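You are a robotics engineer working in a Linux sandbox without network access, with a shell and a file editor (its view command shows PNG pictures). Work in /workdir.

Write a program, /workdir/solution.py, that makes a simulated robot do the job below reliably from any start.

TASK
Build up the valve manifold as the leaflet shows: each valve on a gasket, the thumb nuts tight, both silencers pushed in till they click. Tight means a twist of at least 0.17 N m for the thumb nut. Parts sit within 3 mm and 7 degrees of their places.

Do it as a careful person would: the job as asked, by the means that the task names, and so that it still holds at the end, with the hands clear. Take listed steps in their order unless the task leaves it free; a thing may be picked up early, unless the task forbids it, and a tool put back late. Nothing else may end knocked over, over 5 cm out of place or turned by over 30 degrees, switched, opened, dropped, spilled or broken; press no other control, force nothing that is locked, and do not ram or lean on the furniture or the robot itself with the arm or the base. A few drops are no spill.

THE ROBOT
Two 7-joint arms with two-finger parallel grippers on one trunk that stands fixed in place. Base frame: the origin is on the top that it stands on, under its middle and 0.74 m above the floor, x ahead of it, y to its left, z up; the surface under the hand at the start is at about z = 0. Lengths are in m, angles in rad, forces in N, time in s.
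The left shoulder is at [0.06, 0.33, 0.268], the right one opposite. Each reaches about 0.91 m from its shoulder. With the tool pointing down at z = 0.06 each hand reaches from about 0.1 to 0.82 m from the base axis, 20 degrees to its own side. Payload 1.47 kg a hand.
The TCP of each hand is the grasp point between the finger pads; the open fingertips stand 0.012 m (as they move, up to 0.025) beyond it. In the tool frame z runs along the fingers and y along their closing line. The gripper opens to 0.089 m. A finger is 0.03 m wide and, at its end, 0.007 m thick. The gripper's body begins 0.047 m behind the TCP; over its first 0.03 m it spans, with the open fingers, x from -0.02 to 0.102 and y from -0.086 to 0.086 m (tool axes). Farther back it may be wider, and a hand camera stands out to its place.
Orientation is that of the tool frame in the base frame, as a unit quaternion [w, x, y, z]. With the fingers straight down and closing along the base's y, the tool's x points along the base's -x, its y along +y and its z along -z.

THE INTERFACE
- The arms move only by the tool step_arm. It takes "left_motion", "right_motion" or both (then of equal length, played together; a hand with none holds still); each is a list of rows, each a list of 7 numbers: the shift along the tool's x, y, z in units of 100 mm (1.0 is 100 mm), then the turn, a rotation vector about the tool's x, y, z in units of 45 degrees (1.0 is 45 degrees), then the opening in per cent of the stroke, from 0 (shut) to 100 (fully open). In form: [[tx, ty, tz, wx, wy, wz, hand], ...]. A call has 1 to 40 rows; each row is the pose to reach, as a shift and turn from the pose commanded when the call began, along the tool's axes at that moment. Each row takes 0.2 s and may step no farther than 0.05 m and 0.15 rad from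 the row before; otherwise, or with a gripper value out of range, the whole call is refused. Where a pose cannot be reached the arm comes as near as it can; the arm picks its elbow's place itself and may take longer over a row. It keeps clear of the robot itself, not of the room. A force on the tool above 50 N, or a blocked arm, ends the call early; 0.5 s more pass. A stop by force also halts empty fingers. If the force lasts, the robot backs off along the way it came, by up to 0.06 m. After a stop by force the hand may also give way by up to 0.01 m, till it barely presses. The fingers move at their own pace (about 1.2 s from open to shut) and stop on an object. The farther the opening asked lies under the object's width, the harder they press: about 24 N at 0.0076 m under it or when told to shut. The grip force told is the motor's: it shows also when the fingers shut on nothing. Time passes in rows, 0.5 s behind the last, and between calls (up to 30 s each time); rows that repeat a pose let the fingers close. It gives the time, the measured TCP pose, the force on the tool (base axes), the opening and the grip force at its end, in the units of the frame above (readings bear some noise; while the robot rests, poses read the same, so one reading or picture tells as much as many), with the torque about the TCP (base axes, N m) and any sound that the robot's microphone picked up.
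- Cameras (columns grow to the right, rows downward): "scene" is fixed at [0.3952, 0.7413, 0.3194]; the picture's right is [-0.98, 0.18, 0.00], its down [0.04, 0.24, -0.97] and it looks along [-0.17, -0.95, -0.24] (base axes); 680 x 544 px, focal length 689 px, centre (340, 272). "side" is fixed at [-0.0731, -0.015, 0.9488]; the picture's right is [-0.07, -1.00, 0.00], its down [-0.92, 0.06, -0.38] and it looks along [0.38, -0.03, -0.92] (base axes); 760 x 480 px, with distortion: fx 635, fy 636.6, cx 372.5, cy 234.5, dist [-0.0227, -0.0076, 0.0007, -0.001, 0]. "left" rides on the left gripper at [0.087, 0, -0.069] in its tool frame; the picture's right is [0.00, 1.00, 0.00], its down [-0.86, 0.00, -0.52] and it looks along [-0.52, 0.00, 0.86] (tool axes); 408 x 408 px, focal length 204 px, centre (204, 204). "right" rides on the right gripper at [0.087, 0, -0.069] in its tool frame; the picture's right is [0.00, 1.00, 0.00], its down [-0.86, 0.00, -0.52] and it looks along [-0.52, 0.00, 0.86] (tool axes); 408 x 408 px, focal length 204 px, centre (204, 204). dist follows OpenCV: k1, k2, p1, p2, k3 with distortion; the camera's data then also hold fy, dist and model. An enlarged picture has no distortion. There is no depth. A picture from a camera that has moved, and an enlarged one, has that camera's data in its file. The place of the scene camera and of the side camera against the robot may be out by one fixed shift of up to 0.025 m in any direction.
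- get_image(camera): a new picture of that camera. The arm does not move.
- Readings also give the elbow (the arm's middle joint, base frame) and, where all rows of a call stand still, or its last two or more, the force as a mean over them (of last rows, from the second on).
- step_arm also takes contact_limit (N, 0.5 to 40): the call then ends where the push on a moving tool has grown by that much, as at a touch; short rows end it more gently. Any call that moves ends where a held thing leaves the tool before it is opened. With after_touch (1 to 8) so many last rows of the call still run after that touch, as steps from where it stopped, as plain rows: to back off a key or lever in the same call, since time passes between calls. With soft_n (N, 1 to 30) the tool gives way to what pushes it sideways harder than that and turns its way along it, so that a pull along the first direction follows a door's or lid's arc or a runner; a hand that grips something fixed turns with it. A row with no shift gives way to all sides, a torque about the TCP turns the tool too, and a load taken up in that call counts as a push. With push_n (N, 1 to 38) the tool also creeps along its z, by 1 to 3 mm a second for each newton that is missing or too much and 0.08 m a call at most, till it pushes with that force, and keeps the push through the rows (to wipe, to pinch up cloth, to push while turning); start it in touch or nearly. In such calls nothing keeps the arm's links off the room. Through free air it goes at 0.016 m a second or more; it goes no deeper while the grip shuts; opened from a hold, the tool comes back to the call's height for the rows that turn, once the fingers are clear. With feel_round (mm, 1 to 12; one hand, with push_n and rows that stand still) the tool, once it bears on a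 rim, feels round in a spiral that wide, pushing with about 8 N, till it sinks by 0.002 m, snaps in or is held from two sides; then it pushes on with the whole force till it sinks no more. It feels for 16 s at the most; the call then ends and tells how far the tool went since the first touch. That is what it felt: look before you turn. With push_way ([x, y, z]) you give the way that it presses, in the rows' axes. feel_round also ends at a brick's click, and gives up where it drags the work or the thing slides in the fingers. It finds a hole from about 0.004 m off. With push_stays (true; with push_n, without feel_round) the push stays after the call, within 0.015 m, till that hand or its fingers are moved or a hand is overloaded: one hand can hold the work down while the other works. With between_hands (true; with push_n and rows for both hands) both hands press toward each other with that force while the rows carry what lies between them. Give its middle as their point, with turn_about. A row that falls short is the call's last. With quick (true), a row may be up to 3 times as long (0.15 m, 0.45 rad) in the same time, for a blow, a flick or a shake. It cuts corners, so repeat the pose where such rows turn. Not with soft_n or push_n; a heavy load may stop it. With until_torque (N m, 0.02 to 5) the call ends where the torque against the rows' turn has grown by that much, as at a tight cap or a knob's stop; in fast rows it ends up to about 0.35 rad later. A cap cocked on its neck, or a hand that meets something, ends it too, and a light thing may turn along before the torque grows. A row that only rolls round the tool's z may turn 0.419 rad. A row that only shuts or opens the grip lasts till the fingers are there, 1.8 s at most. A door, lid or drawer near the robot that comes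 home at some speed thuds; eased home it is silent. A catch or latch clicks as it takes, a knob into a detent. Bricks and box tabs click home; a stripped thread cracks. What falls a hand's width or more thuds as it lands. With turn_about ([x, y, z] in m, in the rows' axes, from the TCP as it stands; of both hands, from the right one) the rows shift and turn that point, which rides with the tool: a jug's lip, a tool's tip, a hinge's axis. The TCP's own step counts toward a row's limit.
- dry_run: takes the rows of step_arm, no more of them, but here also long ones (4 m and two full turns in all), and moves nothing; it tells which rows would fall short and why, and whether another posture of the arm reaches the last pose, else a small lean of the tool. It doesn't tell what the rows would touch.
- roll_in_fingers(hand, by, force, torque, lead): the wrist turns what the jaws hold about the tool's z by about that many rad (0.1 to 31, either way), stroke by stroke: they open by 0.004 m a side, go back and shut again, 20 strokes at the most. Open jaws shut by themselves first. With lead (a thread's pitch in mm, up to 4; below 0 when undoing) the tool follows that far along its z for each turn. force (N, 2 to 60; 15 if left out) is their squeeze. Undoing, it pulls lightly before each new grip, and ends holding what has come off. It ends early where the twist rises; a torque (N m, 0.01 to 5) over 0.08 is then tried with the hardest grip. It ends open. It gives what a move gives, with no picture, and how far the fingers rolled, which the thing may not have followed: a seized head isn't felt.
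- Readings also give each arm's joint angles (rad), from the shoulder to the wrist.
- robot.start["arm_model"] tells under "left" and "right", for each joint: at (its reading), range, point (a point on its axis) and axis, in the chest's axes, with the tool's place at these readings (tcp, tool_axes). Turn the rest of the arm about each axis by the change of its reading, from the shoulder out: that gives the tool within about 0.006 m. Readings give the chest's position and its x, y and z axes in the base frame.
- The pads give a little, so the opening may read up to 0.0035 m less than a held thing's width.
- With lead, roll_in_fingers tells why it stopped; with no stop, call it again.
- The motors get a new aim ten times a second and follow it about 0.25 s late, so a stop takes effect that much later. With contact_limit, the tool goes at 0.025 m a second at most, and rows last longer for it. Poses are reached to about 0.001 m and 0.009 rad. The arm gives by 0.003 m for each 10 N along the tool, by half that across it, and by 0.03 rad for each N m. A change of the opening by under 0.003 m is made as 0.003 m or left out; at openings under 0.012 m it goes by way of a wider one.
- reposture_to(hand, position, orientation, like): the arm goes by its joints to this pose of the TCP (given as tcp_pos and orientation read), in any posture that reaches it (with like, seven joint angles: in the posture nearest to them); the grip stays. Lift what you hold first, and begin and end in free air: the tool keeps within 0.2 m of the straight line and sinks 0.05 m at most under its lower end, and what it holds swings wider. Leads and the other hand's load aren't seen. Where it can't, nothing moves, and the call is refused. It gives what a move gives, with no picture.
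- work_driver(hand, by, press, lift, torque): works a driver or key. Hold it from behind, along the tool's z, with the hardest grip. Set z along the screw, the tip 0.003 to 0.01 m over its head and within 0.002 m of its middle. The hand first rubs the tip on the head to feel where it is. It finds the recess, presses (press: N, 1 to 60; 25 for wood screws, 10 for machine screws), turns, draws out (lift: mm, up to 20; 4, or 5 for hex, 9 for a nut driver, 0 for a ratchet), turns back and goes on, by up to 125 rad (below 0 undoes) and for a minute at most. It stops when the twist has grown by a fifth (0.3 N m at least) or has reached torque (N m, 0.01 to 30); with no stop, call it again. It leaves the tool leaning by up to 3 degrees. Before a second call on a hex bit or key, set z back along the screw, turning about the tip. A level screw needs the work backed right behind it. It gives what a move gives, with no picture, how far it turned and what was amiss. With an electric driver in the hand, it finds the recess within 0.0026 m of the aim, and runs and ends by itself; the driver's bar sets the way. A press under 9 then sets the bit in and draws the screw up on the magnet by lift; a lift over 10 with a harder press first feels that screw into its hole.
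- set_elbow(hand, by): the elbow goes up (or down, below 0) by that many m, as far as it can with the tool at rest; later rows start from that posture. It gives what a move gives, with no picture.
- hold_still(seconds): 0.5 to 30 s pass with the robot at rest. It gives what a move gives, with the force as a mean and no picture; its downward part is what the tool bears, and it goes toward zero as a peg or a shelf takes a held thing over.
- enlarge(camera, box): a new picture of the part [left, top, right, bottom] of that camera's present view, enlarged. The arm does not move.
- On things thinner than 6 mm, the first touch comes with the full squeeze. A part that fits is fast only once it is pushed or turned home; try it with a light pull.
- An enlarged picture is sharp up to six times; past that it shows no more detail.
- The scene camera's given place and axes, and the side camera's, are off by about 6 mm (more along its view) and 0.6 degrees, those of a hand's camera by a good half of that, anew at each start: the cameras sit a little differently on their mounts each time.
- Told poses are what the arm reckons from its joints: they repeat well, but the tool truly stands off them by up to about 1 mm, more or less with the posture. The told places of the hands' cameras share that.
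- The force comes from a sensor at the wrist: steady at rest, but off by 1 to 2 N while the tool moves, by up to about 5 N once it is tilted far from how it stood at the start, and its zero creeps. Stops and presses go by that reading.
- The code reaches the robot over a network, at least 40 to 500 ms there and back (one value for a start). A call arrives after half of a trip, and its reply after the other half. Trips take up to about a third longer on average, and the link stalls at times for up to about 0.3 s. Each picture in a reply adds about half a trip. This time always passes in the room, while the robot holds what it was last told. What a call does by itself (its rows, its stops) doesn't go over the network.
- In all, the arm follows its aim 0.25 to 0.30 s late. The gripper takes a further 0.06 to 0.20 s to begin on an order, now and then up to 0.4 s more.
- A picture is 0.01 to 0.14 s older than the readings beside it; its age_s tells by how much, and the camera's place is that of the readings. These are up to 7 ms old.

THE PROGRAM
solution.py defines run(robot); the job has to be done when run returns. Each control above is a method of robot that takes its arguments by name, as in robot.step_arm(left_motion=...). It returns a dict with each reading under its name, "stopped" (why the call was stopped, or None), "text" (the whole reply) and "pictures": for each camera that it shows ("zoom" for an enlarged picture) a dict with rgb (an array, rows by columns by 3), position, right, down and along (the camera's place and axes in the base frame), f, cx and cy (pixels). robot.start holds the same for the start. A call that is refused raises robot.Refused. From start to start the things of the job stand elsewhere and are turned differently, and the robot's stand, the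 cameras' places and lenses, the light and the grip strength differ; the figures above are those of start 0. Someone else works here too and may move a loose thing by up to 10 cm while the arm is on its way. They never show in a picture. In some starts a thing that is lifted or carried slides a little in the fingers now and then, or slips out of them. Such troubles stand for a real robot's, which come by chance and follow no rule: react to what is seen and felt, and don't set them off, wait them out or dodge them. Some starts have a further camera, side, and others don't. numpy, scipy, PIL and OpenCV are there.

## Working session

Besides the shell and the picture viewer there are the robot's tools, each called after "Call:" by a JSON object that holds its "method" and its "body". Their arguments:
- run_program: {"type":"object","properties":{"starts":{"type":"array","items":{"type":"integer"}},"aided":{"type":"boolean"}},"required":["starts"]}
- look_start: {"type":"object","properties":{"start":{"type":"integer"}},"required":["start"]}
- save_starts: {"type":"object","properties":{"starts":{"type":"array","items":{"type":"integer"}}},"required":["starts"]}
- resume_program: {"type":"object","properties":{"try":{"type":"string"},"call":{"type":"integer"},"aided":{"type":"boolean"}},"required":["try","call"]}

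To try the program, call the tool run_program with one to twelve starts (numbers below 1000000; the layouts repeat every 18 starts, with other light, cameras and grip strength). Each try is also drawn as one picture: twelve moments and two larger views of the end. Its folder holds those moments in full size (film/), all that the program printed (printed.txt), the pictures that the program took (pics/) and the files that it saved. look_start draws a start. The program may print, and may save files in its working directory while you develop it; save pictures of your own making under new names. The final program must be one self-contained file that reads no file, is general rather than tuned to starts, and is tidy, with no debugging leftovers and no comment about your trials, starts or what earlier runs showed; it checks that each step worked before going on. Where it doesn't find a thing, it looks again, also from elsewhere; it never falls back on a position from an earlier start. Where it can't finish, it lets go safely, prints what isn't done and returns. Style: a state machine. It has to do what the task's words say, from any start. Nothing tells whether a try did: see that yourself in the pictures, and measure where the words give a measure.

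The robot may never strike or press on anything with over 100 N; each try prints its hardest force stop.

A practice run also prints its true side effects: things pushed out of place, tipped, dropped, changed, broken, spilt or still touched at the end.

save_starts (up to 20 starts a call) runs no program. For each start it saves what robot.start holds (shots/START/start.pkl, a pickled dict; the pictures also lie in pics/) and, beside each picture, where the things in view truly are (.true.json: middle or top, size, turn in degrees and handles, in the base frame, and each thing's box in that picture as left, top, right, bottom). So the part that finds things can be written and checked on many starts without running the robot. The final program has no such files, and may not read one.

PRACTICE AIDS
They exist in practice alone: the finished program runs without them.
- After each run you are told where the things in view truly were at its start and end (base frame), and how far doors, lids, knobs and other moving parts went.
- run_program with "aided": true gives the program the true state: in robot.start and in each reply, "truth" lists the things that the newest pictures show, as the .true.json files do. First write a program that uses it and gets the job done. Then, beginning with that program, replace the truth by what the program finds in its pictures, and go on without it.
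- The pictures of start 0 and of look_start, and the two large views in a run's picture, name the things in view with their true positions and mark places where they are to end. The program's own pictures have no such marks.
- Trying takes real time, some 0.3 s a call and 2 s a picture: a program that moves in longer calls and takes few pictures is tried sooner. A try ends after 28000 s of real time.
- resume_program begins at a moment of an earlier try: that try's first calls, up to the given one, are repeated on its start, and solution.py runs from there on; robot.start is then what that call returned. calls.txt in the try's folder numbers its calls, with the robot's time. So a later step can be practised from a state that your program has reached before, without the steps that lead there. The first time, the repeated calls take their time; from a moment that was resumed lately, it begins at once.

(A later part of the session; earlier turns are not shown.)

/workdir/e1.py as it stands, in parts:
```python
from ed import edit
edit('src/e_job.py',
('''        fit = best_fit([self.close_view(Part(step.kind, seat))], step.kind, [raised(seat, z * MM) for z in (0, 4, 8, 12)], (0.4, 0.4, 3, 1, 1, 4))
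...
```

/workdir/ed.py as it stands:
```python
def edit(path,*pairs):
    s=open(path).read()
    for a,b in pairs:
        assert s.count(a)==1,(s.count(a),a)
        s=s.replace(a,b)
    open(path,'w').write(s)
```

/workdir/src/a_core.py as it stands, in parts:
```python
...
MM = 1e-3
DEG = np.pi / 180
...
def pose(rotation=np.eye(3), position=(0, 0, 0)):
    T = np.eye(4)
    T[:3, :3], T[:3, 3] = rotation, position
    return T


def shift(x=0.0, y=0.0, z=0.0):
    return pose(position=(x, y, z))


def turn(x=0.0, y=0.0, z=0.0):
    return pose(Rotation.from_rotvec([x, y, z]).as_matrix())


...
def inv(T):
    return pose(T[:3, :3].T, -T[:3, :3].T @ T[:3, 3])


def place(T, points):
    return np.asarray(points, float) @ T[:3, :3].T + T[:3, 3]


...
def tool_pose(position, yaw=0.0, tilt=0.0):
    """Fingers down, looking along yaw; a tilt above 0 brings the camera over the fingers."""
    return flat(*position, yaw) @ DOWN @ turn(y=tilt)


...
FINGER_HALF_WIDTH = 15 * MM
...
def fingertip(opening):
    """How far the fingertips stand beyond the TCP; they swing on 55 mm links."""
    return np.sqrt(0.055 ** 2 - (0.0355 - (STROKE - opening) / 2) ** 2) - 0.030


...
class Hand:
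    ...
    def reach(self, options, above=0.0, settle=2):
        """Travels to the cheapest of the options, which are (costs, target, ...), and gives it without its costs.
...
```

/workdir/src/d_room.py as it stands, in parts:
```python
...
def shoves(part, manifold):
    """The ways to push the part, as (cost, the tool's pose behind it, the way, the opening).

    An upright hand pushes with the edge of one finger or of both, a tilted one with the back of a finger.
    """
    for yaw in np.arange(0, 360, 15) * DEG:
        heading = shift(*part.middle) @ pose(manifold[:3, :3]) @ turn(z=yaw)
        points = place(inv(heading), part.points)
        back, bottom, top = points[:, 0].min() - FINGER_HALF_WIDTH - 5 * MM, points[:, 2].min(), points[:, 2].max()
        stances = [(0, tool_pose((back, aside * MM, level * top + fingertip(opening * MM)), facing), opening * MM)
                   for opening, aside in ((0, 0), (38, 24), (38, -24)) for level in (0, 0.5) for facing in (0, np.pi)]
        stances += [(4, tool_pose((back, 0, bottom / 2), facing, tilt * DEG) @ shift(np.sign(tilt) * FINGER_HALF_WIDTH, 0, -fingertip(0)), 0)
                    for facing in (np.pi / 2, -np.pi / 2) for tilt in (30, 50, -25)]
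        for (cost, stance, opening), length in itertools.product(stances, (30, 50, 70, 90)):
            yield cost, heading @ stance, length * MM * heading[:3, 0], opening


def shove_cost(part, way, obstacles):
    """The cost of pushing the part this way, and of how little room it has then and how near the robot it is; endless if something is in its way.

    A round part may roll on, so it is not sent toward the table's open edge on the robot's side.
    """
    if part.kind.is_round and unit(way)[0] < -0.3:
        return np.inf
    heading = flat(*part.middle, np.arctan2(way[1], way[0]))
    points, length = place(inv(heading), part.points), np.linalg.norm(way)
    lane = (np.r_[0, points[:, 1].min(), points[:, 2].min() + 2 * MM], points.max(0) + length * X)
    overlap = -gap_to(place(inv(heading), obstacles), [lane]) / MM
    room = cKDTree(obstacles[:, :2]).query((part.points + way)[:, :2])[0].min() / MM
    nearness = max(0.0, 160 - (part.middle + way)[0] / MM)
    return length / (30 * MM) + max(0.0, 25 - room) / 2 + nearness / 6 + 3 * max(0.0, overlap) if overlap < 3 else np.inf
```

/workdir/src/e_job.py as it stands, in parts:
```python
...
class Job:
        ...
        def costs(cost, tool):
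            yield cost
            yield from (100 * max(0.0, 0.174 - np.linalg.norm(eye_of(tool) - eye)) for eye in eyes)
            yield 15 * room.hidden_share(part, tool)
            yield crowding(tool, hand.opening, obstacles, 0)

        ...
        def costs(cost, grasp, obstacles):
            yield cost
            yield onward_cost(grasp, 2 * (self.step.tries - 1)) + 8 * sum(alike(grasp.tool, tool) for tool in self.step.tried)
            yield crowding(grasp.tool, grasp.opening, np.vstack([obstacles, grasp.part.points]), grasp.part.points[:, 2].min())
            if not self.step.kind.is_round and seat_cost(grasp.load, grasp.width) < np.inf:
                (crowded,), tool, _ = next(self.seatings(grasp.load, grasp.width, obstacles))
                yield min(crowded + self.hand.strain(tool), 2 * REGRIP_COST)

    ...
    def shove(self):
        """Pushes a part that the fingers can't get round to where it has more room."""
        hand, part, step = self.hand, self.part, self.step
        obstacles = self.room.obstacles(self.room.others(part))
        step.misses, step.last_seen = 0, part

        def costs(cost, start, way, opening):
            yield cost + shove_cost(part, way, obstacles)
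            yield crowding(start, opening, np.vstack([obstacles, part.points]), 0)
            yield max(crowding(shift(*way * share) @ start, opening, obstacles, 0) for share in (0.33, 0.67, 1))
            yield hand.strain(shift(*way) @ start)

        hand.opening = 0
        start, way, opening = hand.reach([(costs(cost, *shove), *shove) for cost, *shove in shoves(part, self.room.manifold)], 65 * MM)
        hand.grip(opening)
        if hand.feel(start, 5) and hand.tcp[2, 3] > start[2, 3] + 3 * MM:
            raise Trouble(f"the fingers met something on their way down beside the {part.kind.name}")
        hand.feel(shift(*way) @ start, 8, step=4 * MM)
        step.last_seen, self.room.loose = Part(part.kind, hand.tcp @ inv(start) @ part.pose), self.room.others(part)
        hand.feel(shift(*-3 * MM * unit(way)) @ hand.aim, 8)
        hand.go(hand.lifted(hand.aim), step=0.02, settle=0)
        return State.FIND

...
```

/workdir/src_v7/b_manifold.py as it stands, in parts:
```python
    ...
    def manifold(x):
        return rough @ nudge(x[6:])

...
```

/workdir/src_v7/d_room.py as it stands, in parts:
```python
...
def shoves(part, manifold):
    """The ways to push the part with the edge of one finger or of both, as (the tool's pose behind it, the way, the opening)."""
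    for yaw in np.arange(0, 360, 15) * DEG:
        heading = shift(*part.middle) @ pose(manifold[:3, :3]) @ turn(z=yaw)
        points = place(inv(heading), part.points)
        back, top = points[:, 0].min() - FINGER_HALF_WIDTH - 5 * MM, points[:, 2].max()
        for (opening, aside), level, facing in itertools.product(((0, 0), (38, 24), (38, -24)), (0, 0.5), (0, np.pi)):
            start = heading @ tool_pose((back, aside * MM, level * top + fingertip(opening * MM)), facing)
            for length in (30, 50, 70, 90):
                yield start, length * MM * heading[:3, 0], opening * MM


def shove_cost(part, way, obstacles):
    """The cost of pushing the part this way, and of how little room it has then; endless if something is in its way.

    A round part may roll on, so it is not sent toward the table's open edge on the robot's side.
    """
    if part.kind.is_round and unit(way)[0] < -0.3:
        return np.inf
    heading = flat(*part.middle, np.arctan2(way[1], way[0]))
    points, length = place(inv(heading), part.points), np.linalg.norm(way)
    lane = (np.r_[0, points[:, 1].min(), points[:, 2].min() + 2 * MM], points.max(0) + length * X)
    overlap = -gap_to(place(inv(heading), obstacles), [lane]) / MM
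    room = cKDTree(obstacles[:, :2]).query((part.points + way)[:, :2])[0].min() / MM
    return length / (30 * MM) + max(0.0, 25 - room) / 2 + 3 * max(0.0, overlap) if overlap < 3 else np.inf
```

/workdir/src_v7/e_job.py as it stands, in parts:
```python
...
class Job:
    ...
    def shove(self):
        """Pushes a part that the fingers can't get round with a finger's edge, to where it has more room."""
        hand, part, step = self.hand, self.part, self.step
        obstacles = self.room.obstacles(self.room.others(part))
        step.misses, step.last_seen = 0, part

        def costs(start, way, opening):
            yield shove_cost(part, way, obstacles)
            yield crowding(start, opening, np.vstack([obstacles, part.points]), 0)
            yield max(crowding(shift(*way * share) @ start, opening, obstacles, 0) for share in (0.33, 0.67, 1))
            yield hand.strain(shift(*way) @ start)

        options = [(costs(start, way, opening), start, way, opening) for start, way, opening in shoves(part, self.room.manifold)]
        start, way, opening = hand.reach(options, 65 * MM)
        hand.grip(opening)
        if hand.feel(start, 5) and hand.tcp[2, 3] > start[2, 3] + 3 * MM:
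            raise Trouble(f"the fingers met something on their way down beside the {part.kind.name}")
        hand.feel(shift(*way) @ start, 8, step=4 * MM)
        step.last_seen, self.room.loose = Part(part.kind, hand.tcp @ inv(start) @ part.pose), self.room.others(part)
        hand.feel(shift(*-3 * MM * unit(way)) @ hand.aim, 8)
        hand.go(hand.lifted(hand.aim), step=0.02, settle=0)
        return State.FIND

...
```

```bash
cd /workdir && python3 - <<'EOF'
from ed import edit
edit('src/d_room.py',
('''    """The ways to push the part, as (cost, the tool's pose behind it, the way, the opening).

    An upright hand pushes with the edge of one finger or of both, a tilted one with the back of a finger.
    """
    for yaw in np.arange(0, 360, 15) * DEG:
        heading = shift(*part.middle) @ pose(manifold[:3, :3]) @ turn(z=yaw)
        points = place(inv(heading), part.points)
        back, bottom, top = points[:, 0].min() - FINGER_HALF_WIDTH - 5 * MM, points[:, 2].min(), points[:, 2].max()
        stances = [(0, tool_pose((back, aside * MM, level * top + fingertip(opening * MM)), facing), opening * MM)
                   for opening, aside in ((0, 0), (38, 24), (38, -24)) for level in (0, 0.5) for facing in (0, np.pi)]
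        stances += [(4, tool_pose((back, 0, bottom / 2), facing, tilt * DEG) @ shift(np.sign(tilt) * FINGER_HALF_WIDTH, 0, -fingertip(0)), 0)
                    for facing in (np.pi / 2, -np.pi / 2) for tilt in (30, 50, -25)]
        for (cost, stance, opening), length in itertools.product(stances, (30, 50, 70, 90)):
            yield cost, heading @ stance, length * MM * heading[:3, 0], opening
''','''    """The ways to push the part with the edge of one finger or of both, as (the tool's pose behind it, the way, the opening)."""
    for yaw in np.arange(0, 360, 15) * DEG:
        heading = shift(*part.middle) @ pose(manifold[:3, :3]) @ turn(z=yaw)
        points = place(inv(heading), part.points)
        back, top = points[:, 0].min() - FINGER_HALF_WIDTH - 5 * MM, points[:, 2].max()
        for (opening, aside), level, facing in itertools.product(((0, 0), (38, 24), (38, -24)), (0, 0.5), (0, np.pi)):
            start = heading @ tool_pose((back, aside * MM, level * top + fingertip(opening * MM)), facing)
            for length in (30, 50, 70, 90):
                yield start, length * MM * heading[:3, 0], opening * MM
'''),
('''    """The cost of pushing the part this way, and of how little room it has then and how near the robot it is; endless if something is in its way.
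''','''    """The cost of pushing the part this way, and of how little room it has then; endless if something is in its way.
'''),
('''    nearness = max(0.0, 160 - (part.middle + way)[0] / MM)
    return length / (30 * MM) + max(0.0, 25 - room) / 2 + nearness / 6 + 3 * max(0.0, overlap) if overlap < 3 else np.inf''',
'''    return length / (30 * MM) + max(0.0, 25 - room) / 2 + 3 * max(0.0, overlap) if overlap < 3 else np.inf'''))
edit('src/e_job.py',
('''        def costs(cost, start, way, opening):
            yield cost + shove_cost(part, way, obstacles)
''','''        def costs(start, way, opening):
            yield shove_cost(part, way, obstacles)
'''),
('''        hand.opening = 0
        start, way, opening = hand.reach([(costs(cost, *shove), *shove) for cost, *shove in shoves(part, self.room.manifold)], 65 * MM)
''','''        options = [(costs(start, way, opening), start, way, opening) for start, way, opening in shoves(part, self.room.manifold)]
        start, way, opening = hand.reach(options, 65 * MM)
'''),
('''can't get round to where it has more room''','''can't get round with a finger's edge, to where it has more room'''))
EOF
cat src/*.py > /tmp/cand.py
diff <(cat src_v7/*.py) /tmp/cand.py | grep -c '^[<>]'
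python3 - <<'EOF'
import ast,re
s=open('/tmp/cand.py').read(); t=ast.parse(s)
names=set()
for n in ast.walk(t):
    if isinstance(n,(ast.FunctionDef,ast.ClassDef)): names.add(n.name)
for n in t.body:
    if isinstance(n,ast.Assign):
        for x in ast.walk(n.targets[0]):
            if isinstance(x,ast.Name): names.add(x.id)
print([n for n in sorted(names) if len(re.findall(r'\b'+n+r'\b',s))<2])
print(max(len(l) for l in s.splitlines()), len(s.splitlines()))
EOF
python3 -m pyflakes /tmp/cand.py 2>&1 | head; sed -n 200,380p src/c_parts.py; cat src/b_manifold.py
```

```text
83
['calibrate', 'carry', 'check', 'find', 'finish', 'get_ready', 'next_step', 'pick', 'press_home', 'read_leaflet', 'recover', 'screw_down', 'set_aside', 'shove', 'tighten']
146 1803
python3.13: No module named pyflakes
    """Which pixels have this colour."""
    hue, saturation, value = cv2.split(cv2.cvtColor(cv2.GaussianBlur(view.rgb, (0, 0), 0.6) / 255, cv2.COLOR_RGB2HSV))
    return (saturation > 0.36) & (value > 0.16) & (np.abs((hue - HUES[colour] + 180) % 360 - 180) < (36 if HUES[colour] > 90 else 18))


def disc(radius):
    return cv2.getStructuringElement(cv2.MORPH_ELLIPSE, (2 * int(radius + 0.5) + 1,) * 2)


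class Outlines:
    """For each pixel of a view and each of 16 directions: whether an edge lies near it, of any sort or with its dark side that way."""

    def __init__(self, view, channel, point):
        self.view, self.scale = view, MM * view.f / view.depth(point)
        smooth = cv2.GaussianBlur(np.log(view.rgb + 25), (0, 0), max(0.8, 0.4 * self.scale))
        down, right = np.multiply(np.gradient(smooth, axis=(0, 1)), self.scale)
        across = [right * np.cos(a) + down * np.sin(a) for a in np.arange(16) * np.pi / 8]
        sizes, signed = [np.linalg.norm(slope, axis=2) / np.sqrt(3) for slope in across[:8]], [-slope @ channel for slope in across]
        strengths = [sizes[k % 8] - 2 * sizes[(k + 4) % 8] for k in range(16)] + [signed[k] - 2 * np.abs(signed[k - 4]) for k in range(16)]
        self.maps = np.array([cv2.GaussianBlur(cv2.dilate(ramp(strength, 0.008, 0.035), disc(self.scale)), (0, 0), 0.6 * self.scale)
                              for strength in strengths])

    def match(self, kind, rotation, middles):
        """The share of the part's edge samples that show if it lies turned like this, for each place of its middle; and their count."""
        view, T = self.view, pose(rotation, middles.mean(0)) @ shift(*-kind.middle)
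        samples = kind.edges(place(inv(T), view.eye))
        normals = edge_normals(view, samples, T)[2]
        layers = np.round(np.arctan2(normals[:, 1], normals[:, 0]) * 8 / np.pi).astype(int) % 16 + 16 * samples[:, 9].astype(int)
        offsets, shares = (samples[:, :3] - kind.middle) @ rotation.T, np.full(len(middles), float(len(samples) > 30))
        for stride in (len(samples) // 16, 1) if shares.any() else ():
            alive = shares > 0.45
            pixels = np.clip(view.project(middles[alive, None] + offsets[::stride]), 0, len(view.rgb) - 1).astype(int)
            shares[alive] = self.maps[layers[::stride], pixels[..., 1], pixels[..., 0]].mean(1)
        return shares, len(samples)


def upward(axis):
    """The least turn that brings this axis of a part upright."""
    return turn(x=np.pi) if axis[2] < -0.999 else nudge(np.r_[0, 0, 0, unit(np.cross(axis, Z)) * np.arccos(axis[2])])


def attitudes(kind, strewn):
    """The rotations to try: how the part is laid out or, if strewn, any way that it may have fallen."""
    if kind.is_round:
        leans = np.arange(0, 181, 22.5) if strewn else (0, 90, 180) if kind is NUT else (0, 90)
        poses = [turn(z=yaw) @ turn(y=angle * DEG) for angle in leans
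                 for yaw in np.linspace(0, 2 * np.pi, int(np.sin(angle * DEG) * (19 if kind is NUT else 35)) + 1, False)]
    else:
        rolls = (range(-60, 61, 30) if strewn else [0]) if kind is GASKET else range(0, 360, 30 if strewn else 180)
        poses = [turn(z=yaw * DEG) @ turn(y=pitch * DEG) @ turn(x=roll * DEG) for yaw in range(0, 360, 10) for roll in rolls
                 for pitch in ((0, -25, 25) if strewn and roll % 90 == 0 else [0])]
        if strewn and kind is not GASKET:
            poses += [turn(z=yaw * DEG) @ upward(end) for yaw in range(0, 360, 15) for end in (X, -X)]
    return [T[:3, :3] for T in poses]


def best_fit(views, kind, guesses, slack, enough=1.0, favour=0.0):
    """Fits the part from one guess after another, until a large enough share of its edges is found. The first is ahead by favour."""
    fits = []
    for guess in guesses:
        fits.append(fit_edges(views, kind.edges, kind.channel, guess, np.multiply(slack, (1, 1, 1, 1, 1, not kind.is_round))))
        if fits[-1].share >= enough:
            break
    return max(fits, key=lambda fit: fit.merit + favour * fit.count * (fit is fits[0]))


def measure(views, kind, guesses, rise, tilt):
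    """Fits a loose part, whose height may be out by rise (mm) and whose lean by tilt (degrees)."""
    fits = [best_fit(views, kind, [T], (np.abs(T[:3, :3].T) @ [[4, tilt], [4, tilt], [rise, 10]]).T.ravel()) for T in guesses]
    return max(fits, key=lambda fit: fit.merit)


def hunches(view, kind, floor, strewn):
    """Where parts of this kind may lie, as (share of edges near their places, part); floor gives the height of what they lie on."""
    outlines = Outlines(view, kind.channel, view.on_level(np.full(2, len(view.rgb) / 2), 0.02))

    def around(image, radius):
        patch = disc(radius * outlines.scale)
        return cv2.filter2D(image.astype(np.float32), -1, patch / patch.sum())[::2, ::2]

    if kind.is_round:
        likely = (around(coloured(view, "yellow"), 6) < 0.45) & (around(outlines.maps[:16].max(0), 14) > 0.25)
    else:
        likely = around(coloured(view, kind.colour), 10) > 0.45
    pixels = 2 * np.argwhere(likely)[:, ::-1] + 0.5
    pixels = pixels[view.sees(view.on_level(pixels, 0.02))]
    tiles = pixels // 68 @ (1, 100)
    for here in (pixels[tiles == tile] for tile in np.unique(tiles)):
        resting = cache(lambda rise: view.on_level(here, floor(view, here, rise)[:, None] + rise))
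        for rotation in attitudes(kind, strewn):
            middles = resting(round(kind.rest_height(rotation), 3))
            shares = outlines.match(kind, rotation, middles)[0]
            while shares.max() > 0.6:
                best = shares.argmax()
                yield shares[best], Part(kind, pose(rotation, middles[best]) @ shift(*-kind.middle), [view])
                shares[np.linalg.norm(middles - middles[best], axis=1) < 15 * MM] = 0


def survey(view, kinds, floor, strewn=False):
    """The parts that seem to be in the view, the surest first."""
    found = []
    for kind in kinds:
        guesses = sorted(hunches(view, kind, floor, strewn), key=lambda hunch: -hunch[0])
        for _ in range(6):
            if guesses:
                score, part = guesses[0]
                gaps = np.linalg.norm([other.middle - part.middle for _, other in guesses], axis=1)
                rivals = [other.pose for (_, other), gap in zip(guesses, gaps) if gap < 8 * MM][:3]
                fit = measure([view], kind, rivals, 3 if kind.is_round else 15, 10 if strewn else 1)
                part.pose, part.sureness = fit.pose, (score + fit.share) / 2
                found.append(part)
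                guesses = [guess for guess, gap in zip(guesses, gaps) if gap > 15 * MM]
    parts = []
    for part in sorted(found, key=lambda part: -part.sureness):
        if part.sureness > 0.6 and not any(other.covers(part.middle, view) for other in parts):
            parts.append(part)
    return parts


def locate(part, strewn=False):
    """Seeks the part about the ray of the view that found it, and fits it to all its views."""
    kind, far, aside = part.kind, part.views[0], 9 if strewn else 2
    ray = far.on_level(far.project(part.middle), part.middle[2] + np.arange(-30, 36, 2)[:, None] * MM)
    places = (ray[:, None] + slab(-aside, aside, -aside, aside, 0, 2.1)).reshape(-1, 3)
    all_outlines, guesses = [Outlines(view, kind.channel, part.middle) for view in part.views], []
    for rotation in attitudes(kind, strewn):
        middles = places[places[:, 2] > kind.rest_height(rotation) - 3 * MM]
        merits = np.zeros(len(middles))
        for outlines in all_outlines:
            if len(middles):
                shares, count = outlines.match(kind, rotation, middles)
                middles, merits = middles[shares > 0.45], (merits + count * (shares - 0.5))[shares > 0.45]
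        if len(middles):
            guesses.append((merits.max(), pose(rotation, middles[merits.argmax()]) @ shift(*-kind.middle)))
    guesses.sort(key=lambda guess: -guess[0])
    poses = [T for _, T in guesses[:20 if strewn else 4]]
    return measure(part.views, kind, poses + [part.pose] * (strewn or not poses), 4, 12 if strewn else 1)


def relocate_manifold(view, was):
    """Fits the manifold where it was, unless it fits clearly better elsewhere within a hand's width."""
    outlines, places, guesses = Outlines(view, GREY, was[:3, 3]), place(was, slab(-110, 110, -110, 110, 0, 2.1)), []
    for yaw in range(-30, 31):
        rotation = (was @ turn(z=yaw * DEG))[:3, :3]
        shares = outlines.match(MANIFOLD, rotation, places)[0]
        guesses.append((shares.max(), pose(rotation, places[shares.argmax()])))
    guesses.sort(key=lambda guess: -guess[0])
    here, there = (best_fit([view], MANIFOLD, poses, (3, 3, 0, 0, 0, 2)) for poses in ([was], [T for _, T in guesses[:3]]))
    return there if there.share > here.share + 0.1 else here


def blobs(mask):
    """The outlines of the mask's patches, largest first."""
    outlines = cv2.findContours(mask.astype(np.uint8), cv2.RETR_EXTERNAL, cv2.CHAIN_APPROX_NONE)[0]
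    return sorted((outline[:, 0] for outline in outlines), key=cv2.contourArea, reverse=True)


def find_tray(view):
    """The pose of the yellow tray, if all of it is in the view."""
    for outline in blobs(coloured(view, "yellow"))[:1]:
        rim = view.on_level(outline + 0.5, TRAY_RIM)[:, :2]
        corners = cv2.boxPoints(cv2.minAreaRect(rim.astype(np.float32)))
        short, long = sorted(corners[1:3] - corners[:2], key=np.linalg.norm)
        if np.allclose([np.linalg.norm(short), np.linalg.norm(long)], 2 * TRAY_HALF, atol=8 * MM):
            return flat(*corners.mean(0), 0, np.arctan(short[1] / short[0]))
    return None


def valve_order(view, manifold):
    """The valves' colours from left to right, from the largest drawing that has all three in a row, or None."""
    found = []
    for colour in VALVES:
        drawn = [(colour, view.on_level(outline.mean(0), 0.03), cv2.contourArea(outline)) for outline in blobs(coloured(view, colour))]
        found.append([blob for blob in drawn if blob[1][0] > manifold[0, 3] + 0.12 and blob[2] > 20][:5])
    for triple in sorted(itertools.product(*found), key=lambda triple: -min(blob[2] for blob in triple)):
        colours, (left, middle, right), _ = zip(*sorted(triple, key=lambda blob: -blob[1][1]))
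        span = left - right
        if 0.02 < span[1] < 0.09 and abs(span[0]) < 0.6 * span[1] and np.linalg.norm((left + right) / 2 - middle) < 0.2 * span[1]:
            return colours
    return None


# ------------------------------------------------------------------ the manifold
# Its frame: origin at the foot of the middle stud, x away from the fittings, y toward station 1.

MANIFOLD_TOP = 33.5 * MM
STATIONS = (50, 0, -50)
EXHAUSTS = (104, -104)
STUD_HEIGHT = 42 * MM
STATION_PORTS = [(x, y) for x in (-11, 11, 21) for y in (-5, 5)]
PORTS = np.array([(x, y + station, 0) for station in STATIONS for x, y in STATION_PORTS]) * MM


def port_spots(view):
    """The pixels of round black spots on bare metal that have the size of the manifold's ports."""
    scale = view.f / max(view.eye[2] - MANIFOLD_TOP, 0.05)
    around = cv2.medianBlur(view.rgb.astype(np.uint8), 2 * int(7 * MM * scale) + 3).astype(np.float32) + 1
    shade = cv2.GaussianBlur(view.rgb.mean(2), (0, 0), 0.6) / around.mean(2)
    window = np.ones((2 * int(3 * MM * scale) + 1,) * 2, np.uint8)
    deepest = cv2.erode(shade, window)
    darkness = np.where((deepest < 0.7) & (around.min(2) > 0.7 * around.max(2)), 0.5 * (1 + deepest) - shade, -0.2)
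    dark = cv2.resize(darkness, None, fx=3, fy=3, interpolation=cv2.INTER_CUBIC) > 0
    spots = []
    for outline in cv2.findContours(dark.astype(np.uint8), cv2.RETR_LIST, cv2.CHAIN_APPROX_NONE)[0]:
        if not 12 < len(outline) < 600:
            continue
        rim = view.on_level((outline[:, 0] + 0.5) / 3, MANIFOLD_TOP)[:, :2]
        middle = rim.mean(0)
        a, b, _ = np.linalg.lstsq(np.c_[2 * (rim - middle), np.ones(len(rim))], np.sum((rim - middle) ** 2, 1), rcond=None)[0]
        radii = np.linalg.norm(rim - middle - (a, b), axis=1)
        if 1.5 * MM < radii.mean() < 2.5 * MM + 0.5 / scale and radii.std() < 0.1 * MM + 0.15 / scale:
            spots.append(view.project(np.r_[middle + (a, b), MANIFOLD_TOP]))
    return np.reshape(spots, (-1, 2))


def match_ports(spots, near=None):
    """Lays the port pattern on spots (x, y). Gives the manifold's pose and (spot, port) pairs, or None."""
    best = (12 if near is None else 7, None)  # unless its place is known, all three stations have to show
    spots, ports = spots[:, 0] + 1j * spots[:, 1], PORTS[:, 0] + 1j * PORTS[:, 1]
    for i, j in itertools.permutations(range(len(spots)), 2):
        for pitch in (6, 12):
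            factor = (spots[j] - spots[i]) / (ports[pitch] - ports[0])
            if abs(abs(factor) - 1) > 0.12:
                continue
            for k in range(len(ports) - pitch):
                origin = spots[i] - factor * ports[k]
                if near is not None and abs(origin - complex(*near[:2, 3])) > 20 * MM:
                    continue
                gaps = np.abs(spots[:, None] - origin - factor * ports)
                hits = gaps.min(1) < 1.5 * MM
                worth = hits.sum() - gaps.min(1)[hits].mean() / (2 * MM)
                if worth > best[0]:
                    pairs = np.c_[np.flatnonzero(hits), gaps.argmin(1)[hits]]
                    best = (worth, (flat(origin.real, origin.imag, MANIFOLD_TOP, np.angle(factor)), pairs))
    return best[1]


def sight_ports(view, near=None):
    """The manifold's rough pose in this view, with the pixels of the ports seen and their places on it."""
    pixels = port_spots(view)
    match = match_ports(view.on_level(pixels, MANIFOLD_TOP), near)
    return match and (match[0], pixels[match[1][:, 0]], PORTS[match[1][:, 1]])


def solve_camera(sightings, rough):
    """The camera's offset from its told place and the manifold's pose, from (view, pixels, ports) sightings."""
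    def manifold(x):
        return rough @ nudge(x[6:])

    def misses(x):
        rows = [x[:3] / (4 * MM), x[3:6] / (0.5 * DEG), [x[8] / (1 * MM)], x[9:11] / (0.15 * DEG)]
        for view, pixels, ports in sightings:
            view.camera = view.told @ nudge(x[:6])
            points = place(manifold(x), ports)
            rows.append((view.on_level(pixels, points[:, 2:]) - points)[:, :2].ravel() / (0.4 * MM))
        return np.concatenate(rows)

    solution = least_squares(misses, np.zeros(12), x_scale=1e-3, loss="soft_l1", f_scale=1.5)
    return nudge(solution.x[:6]), manifold(solution.x), np.std(misses(solution.x)[9:]) * 0.4 * MM
```

```bash
cd /workdir && cat src/*.py > solution.py && cp solution.py final_c.py && rm -rf src_v8 && cp -r src src_v8 && python3 -c "import ast;ast.parse(open('solution.py').read())"
```

```text
(no output)
```

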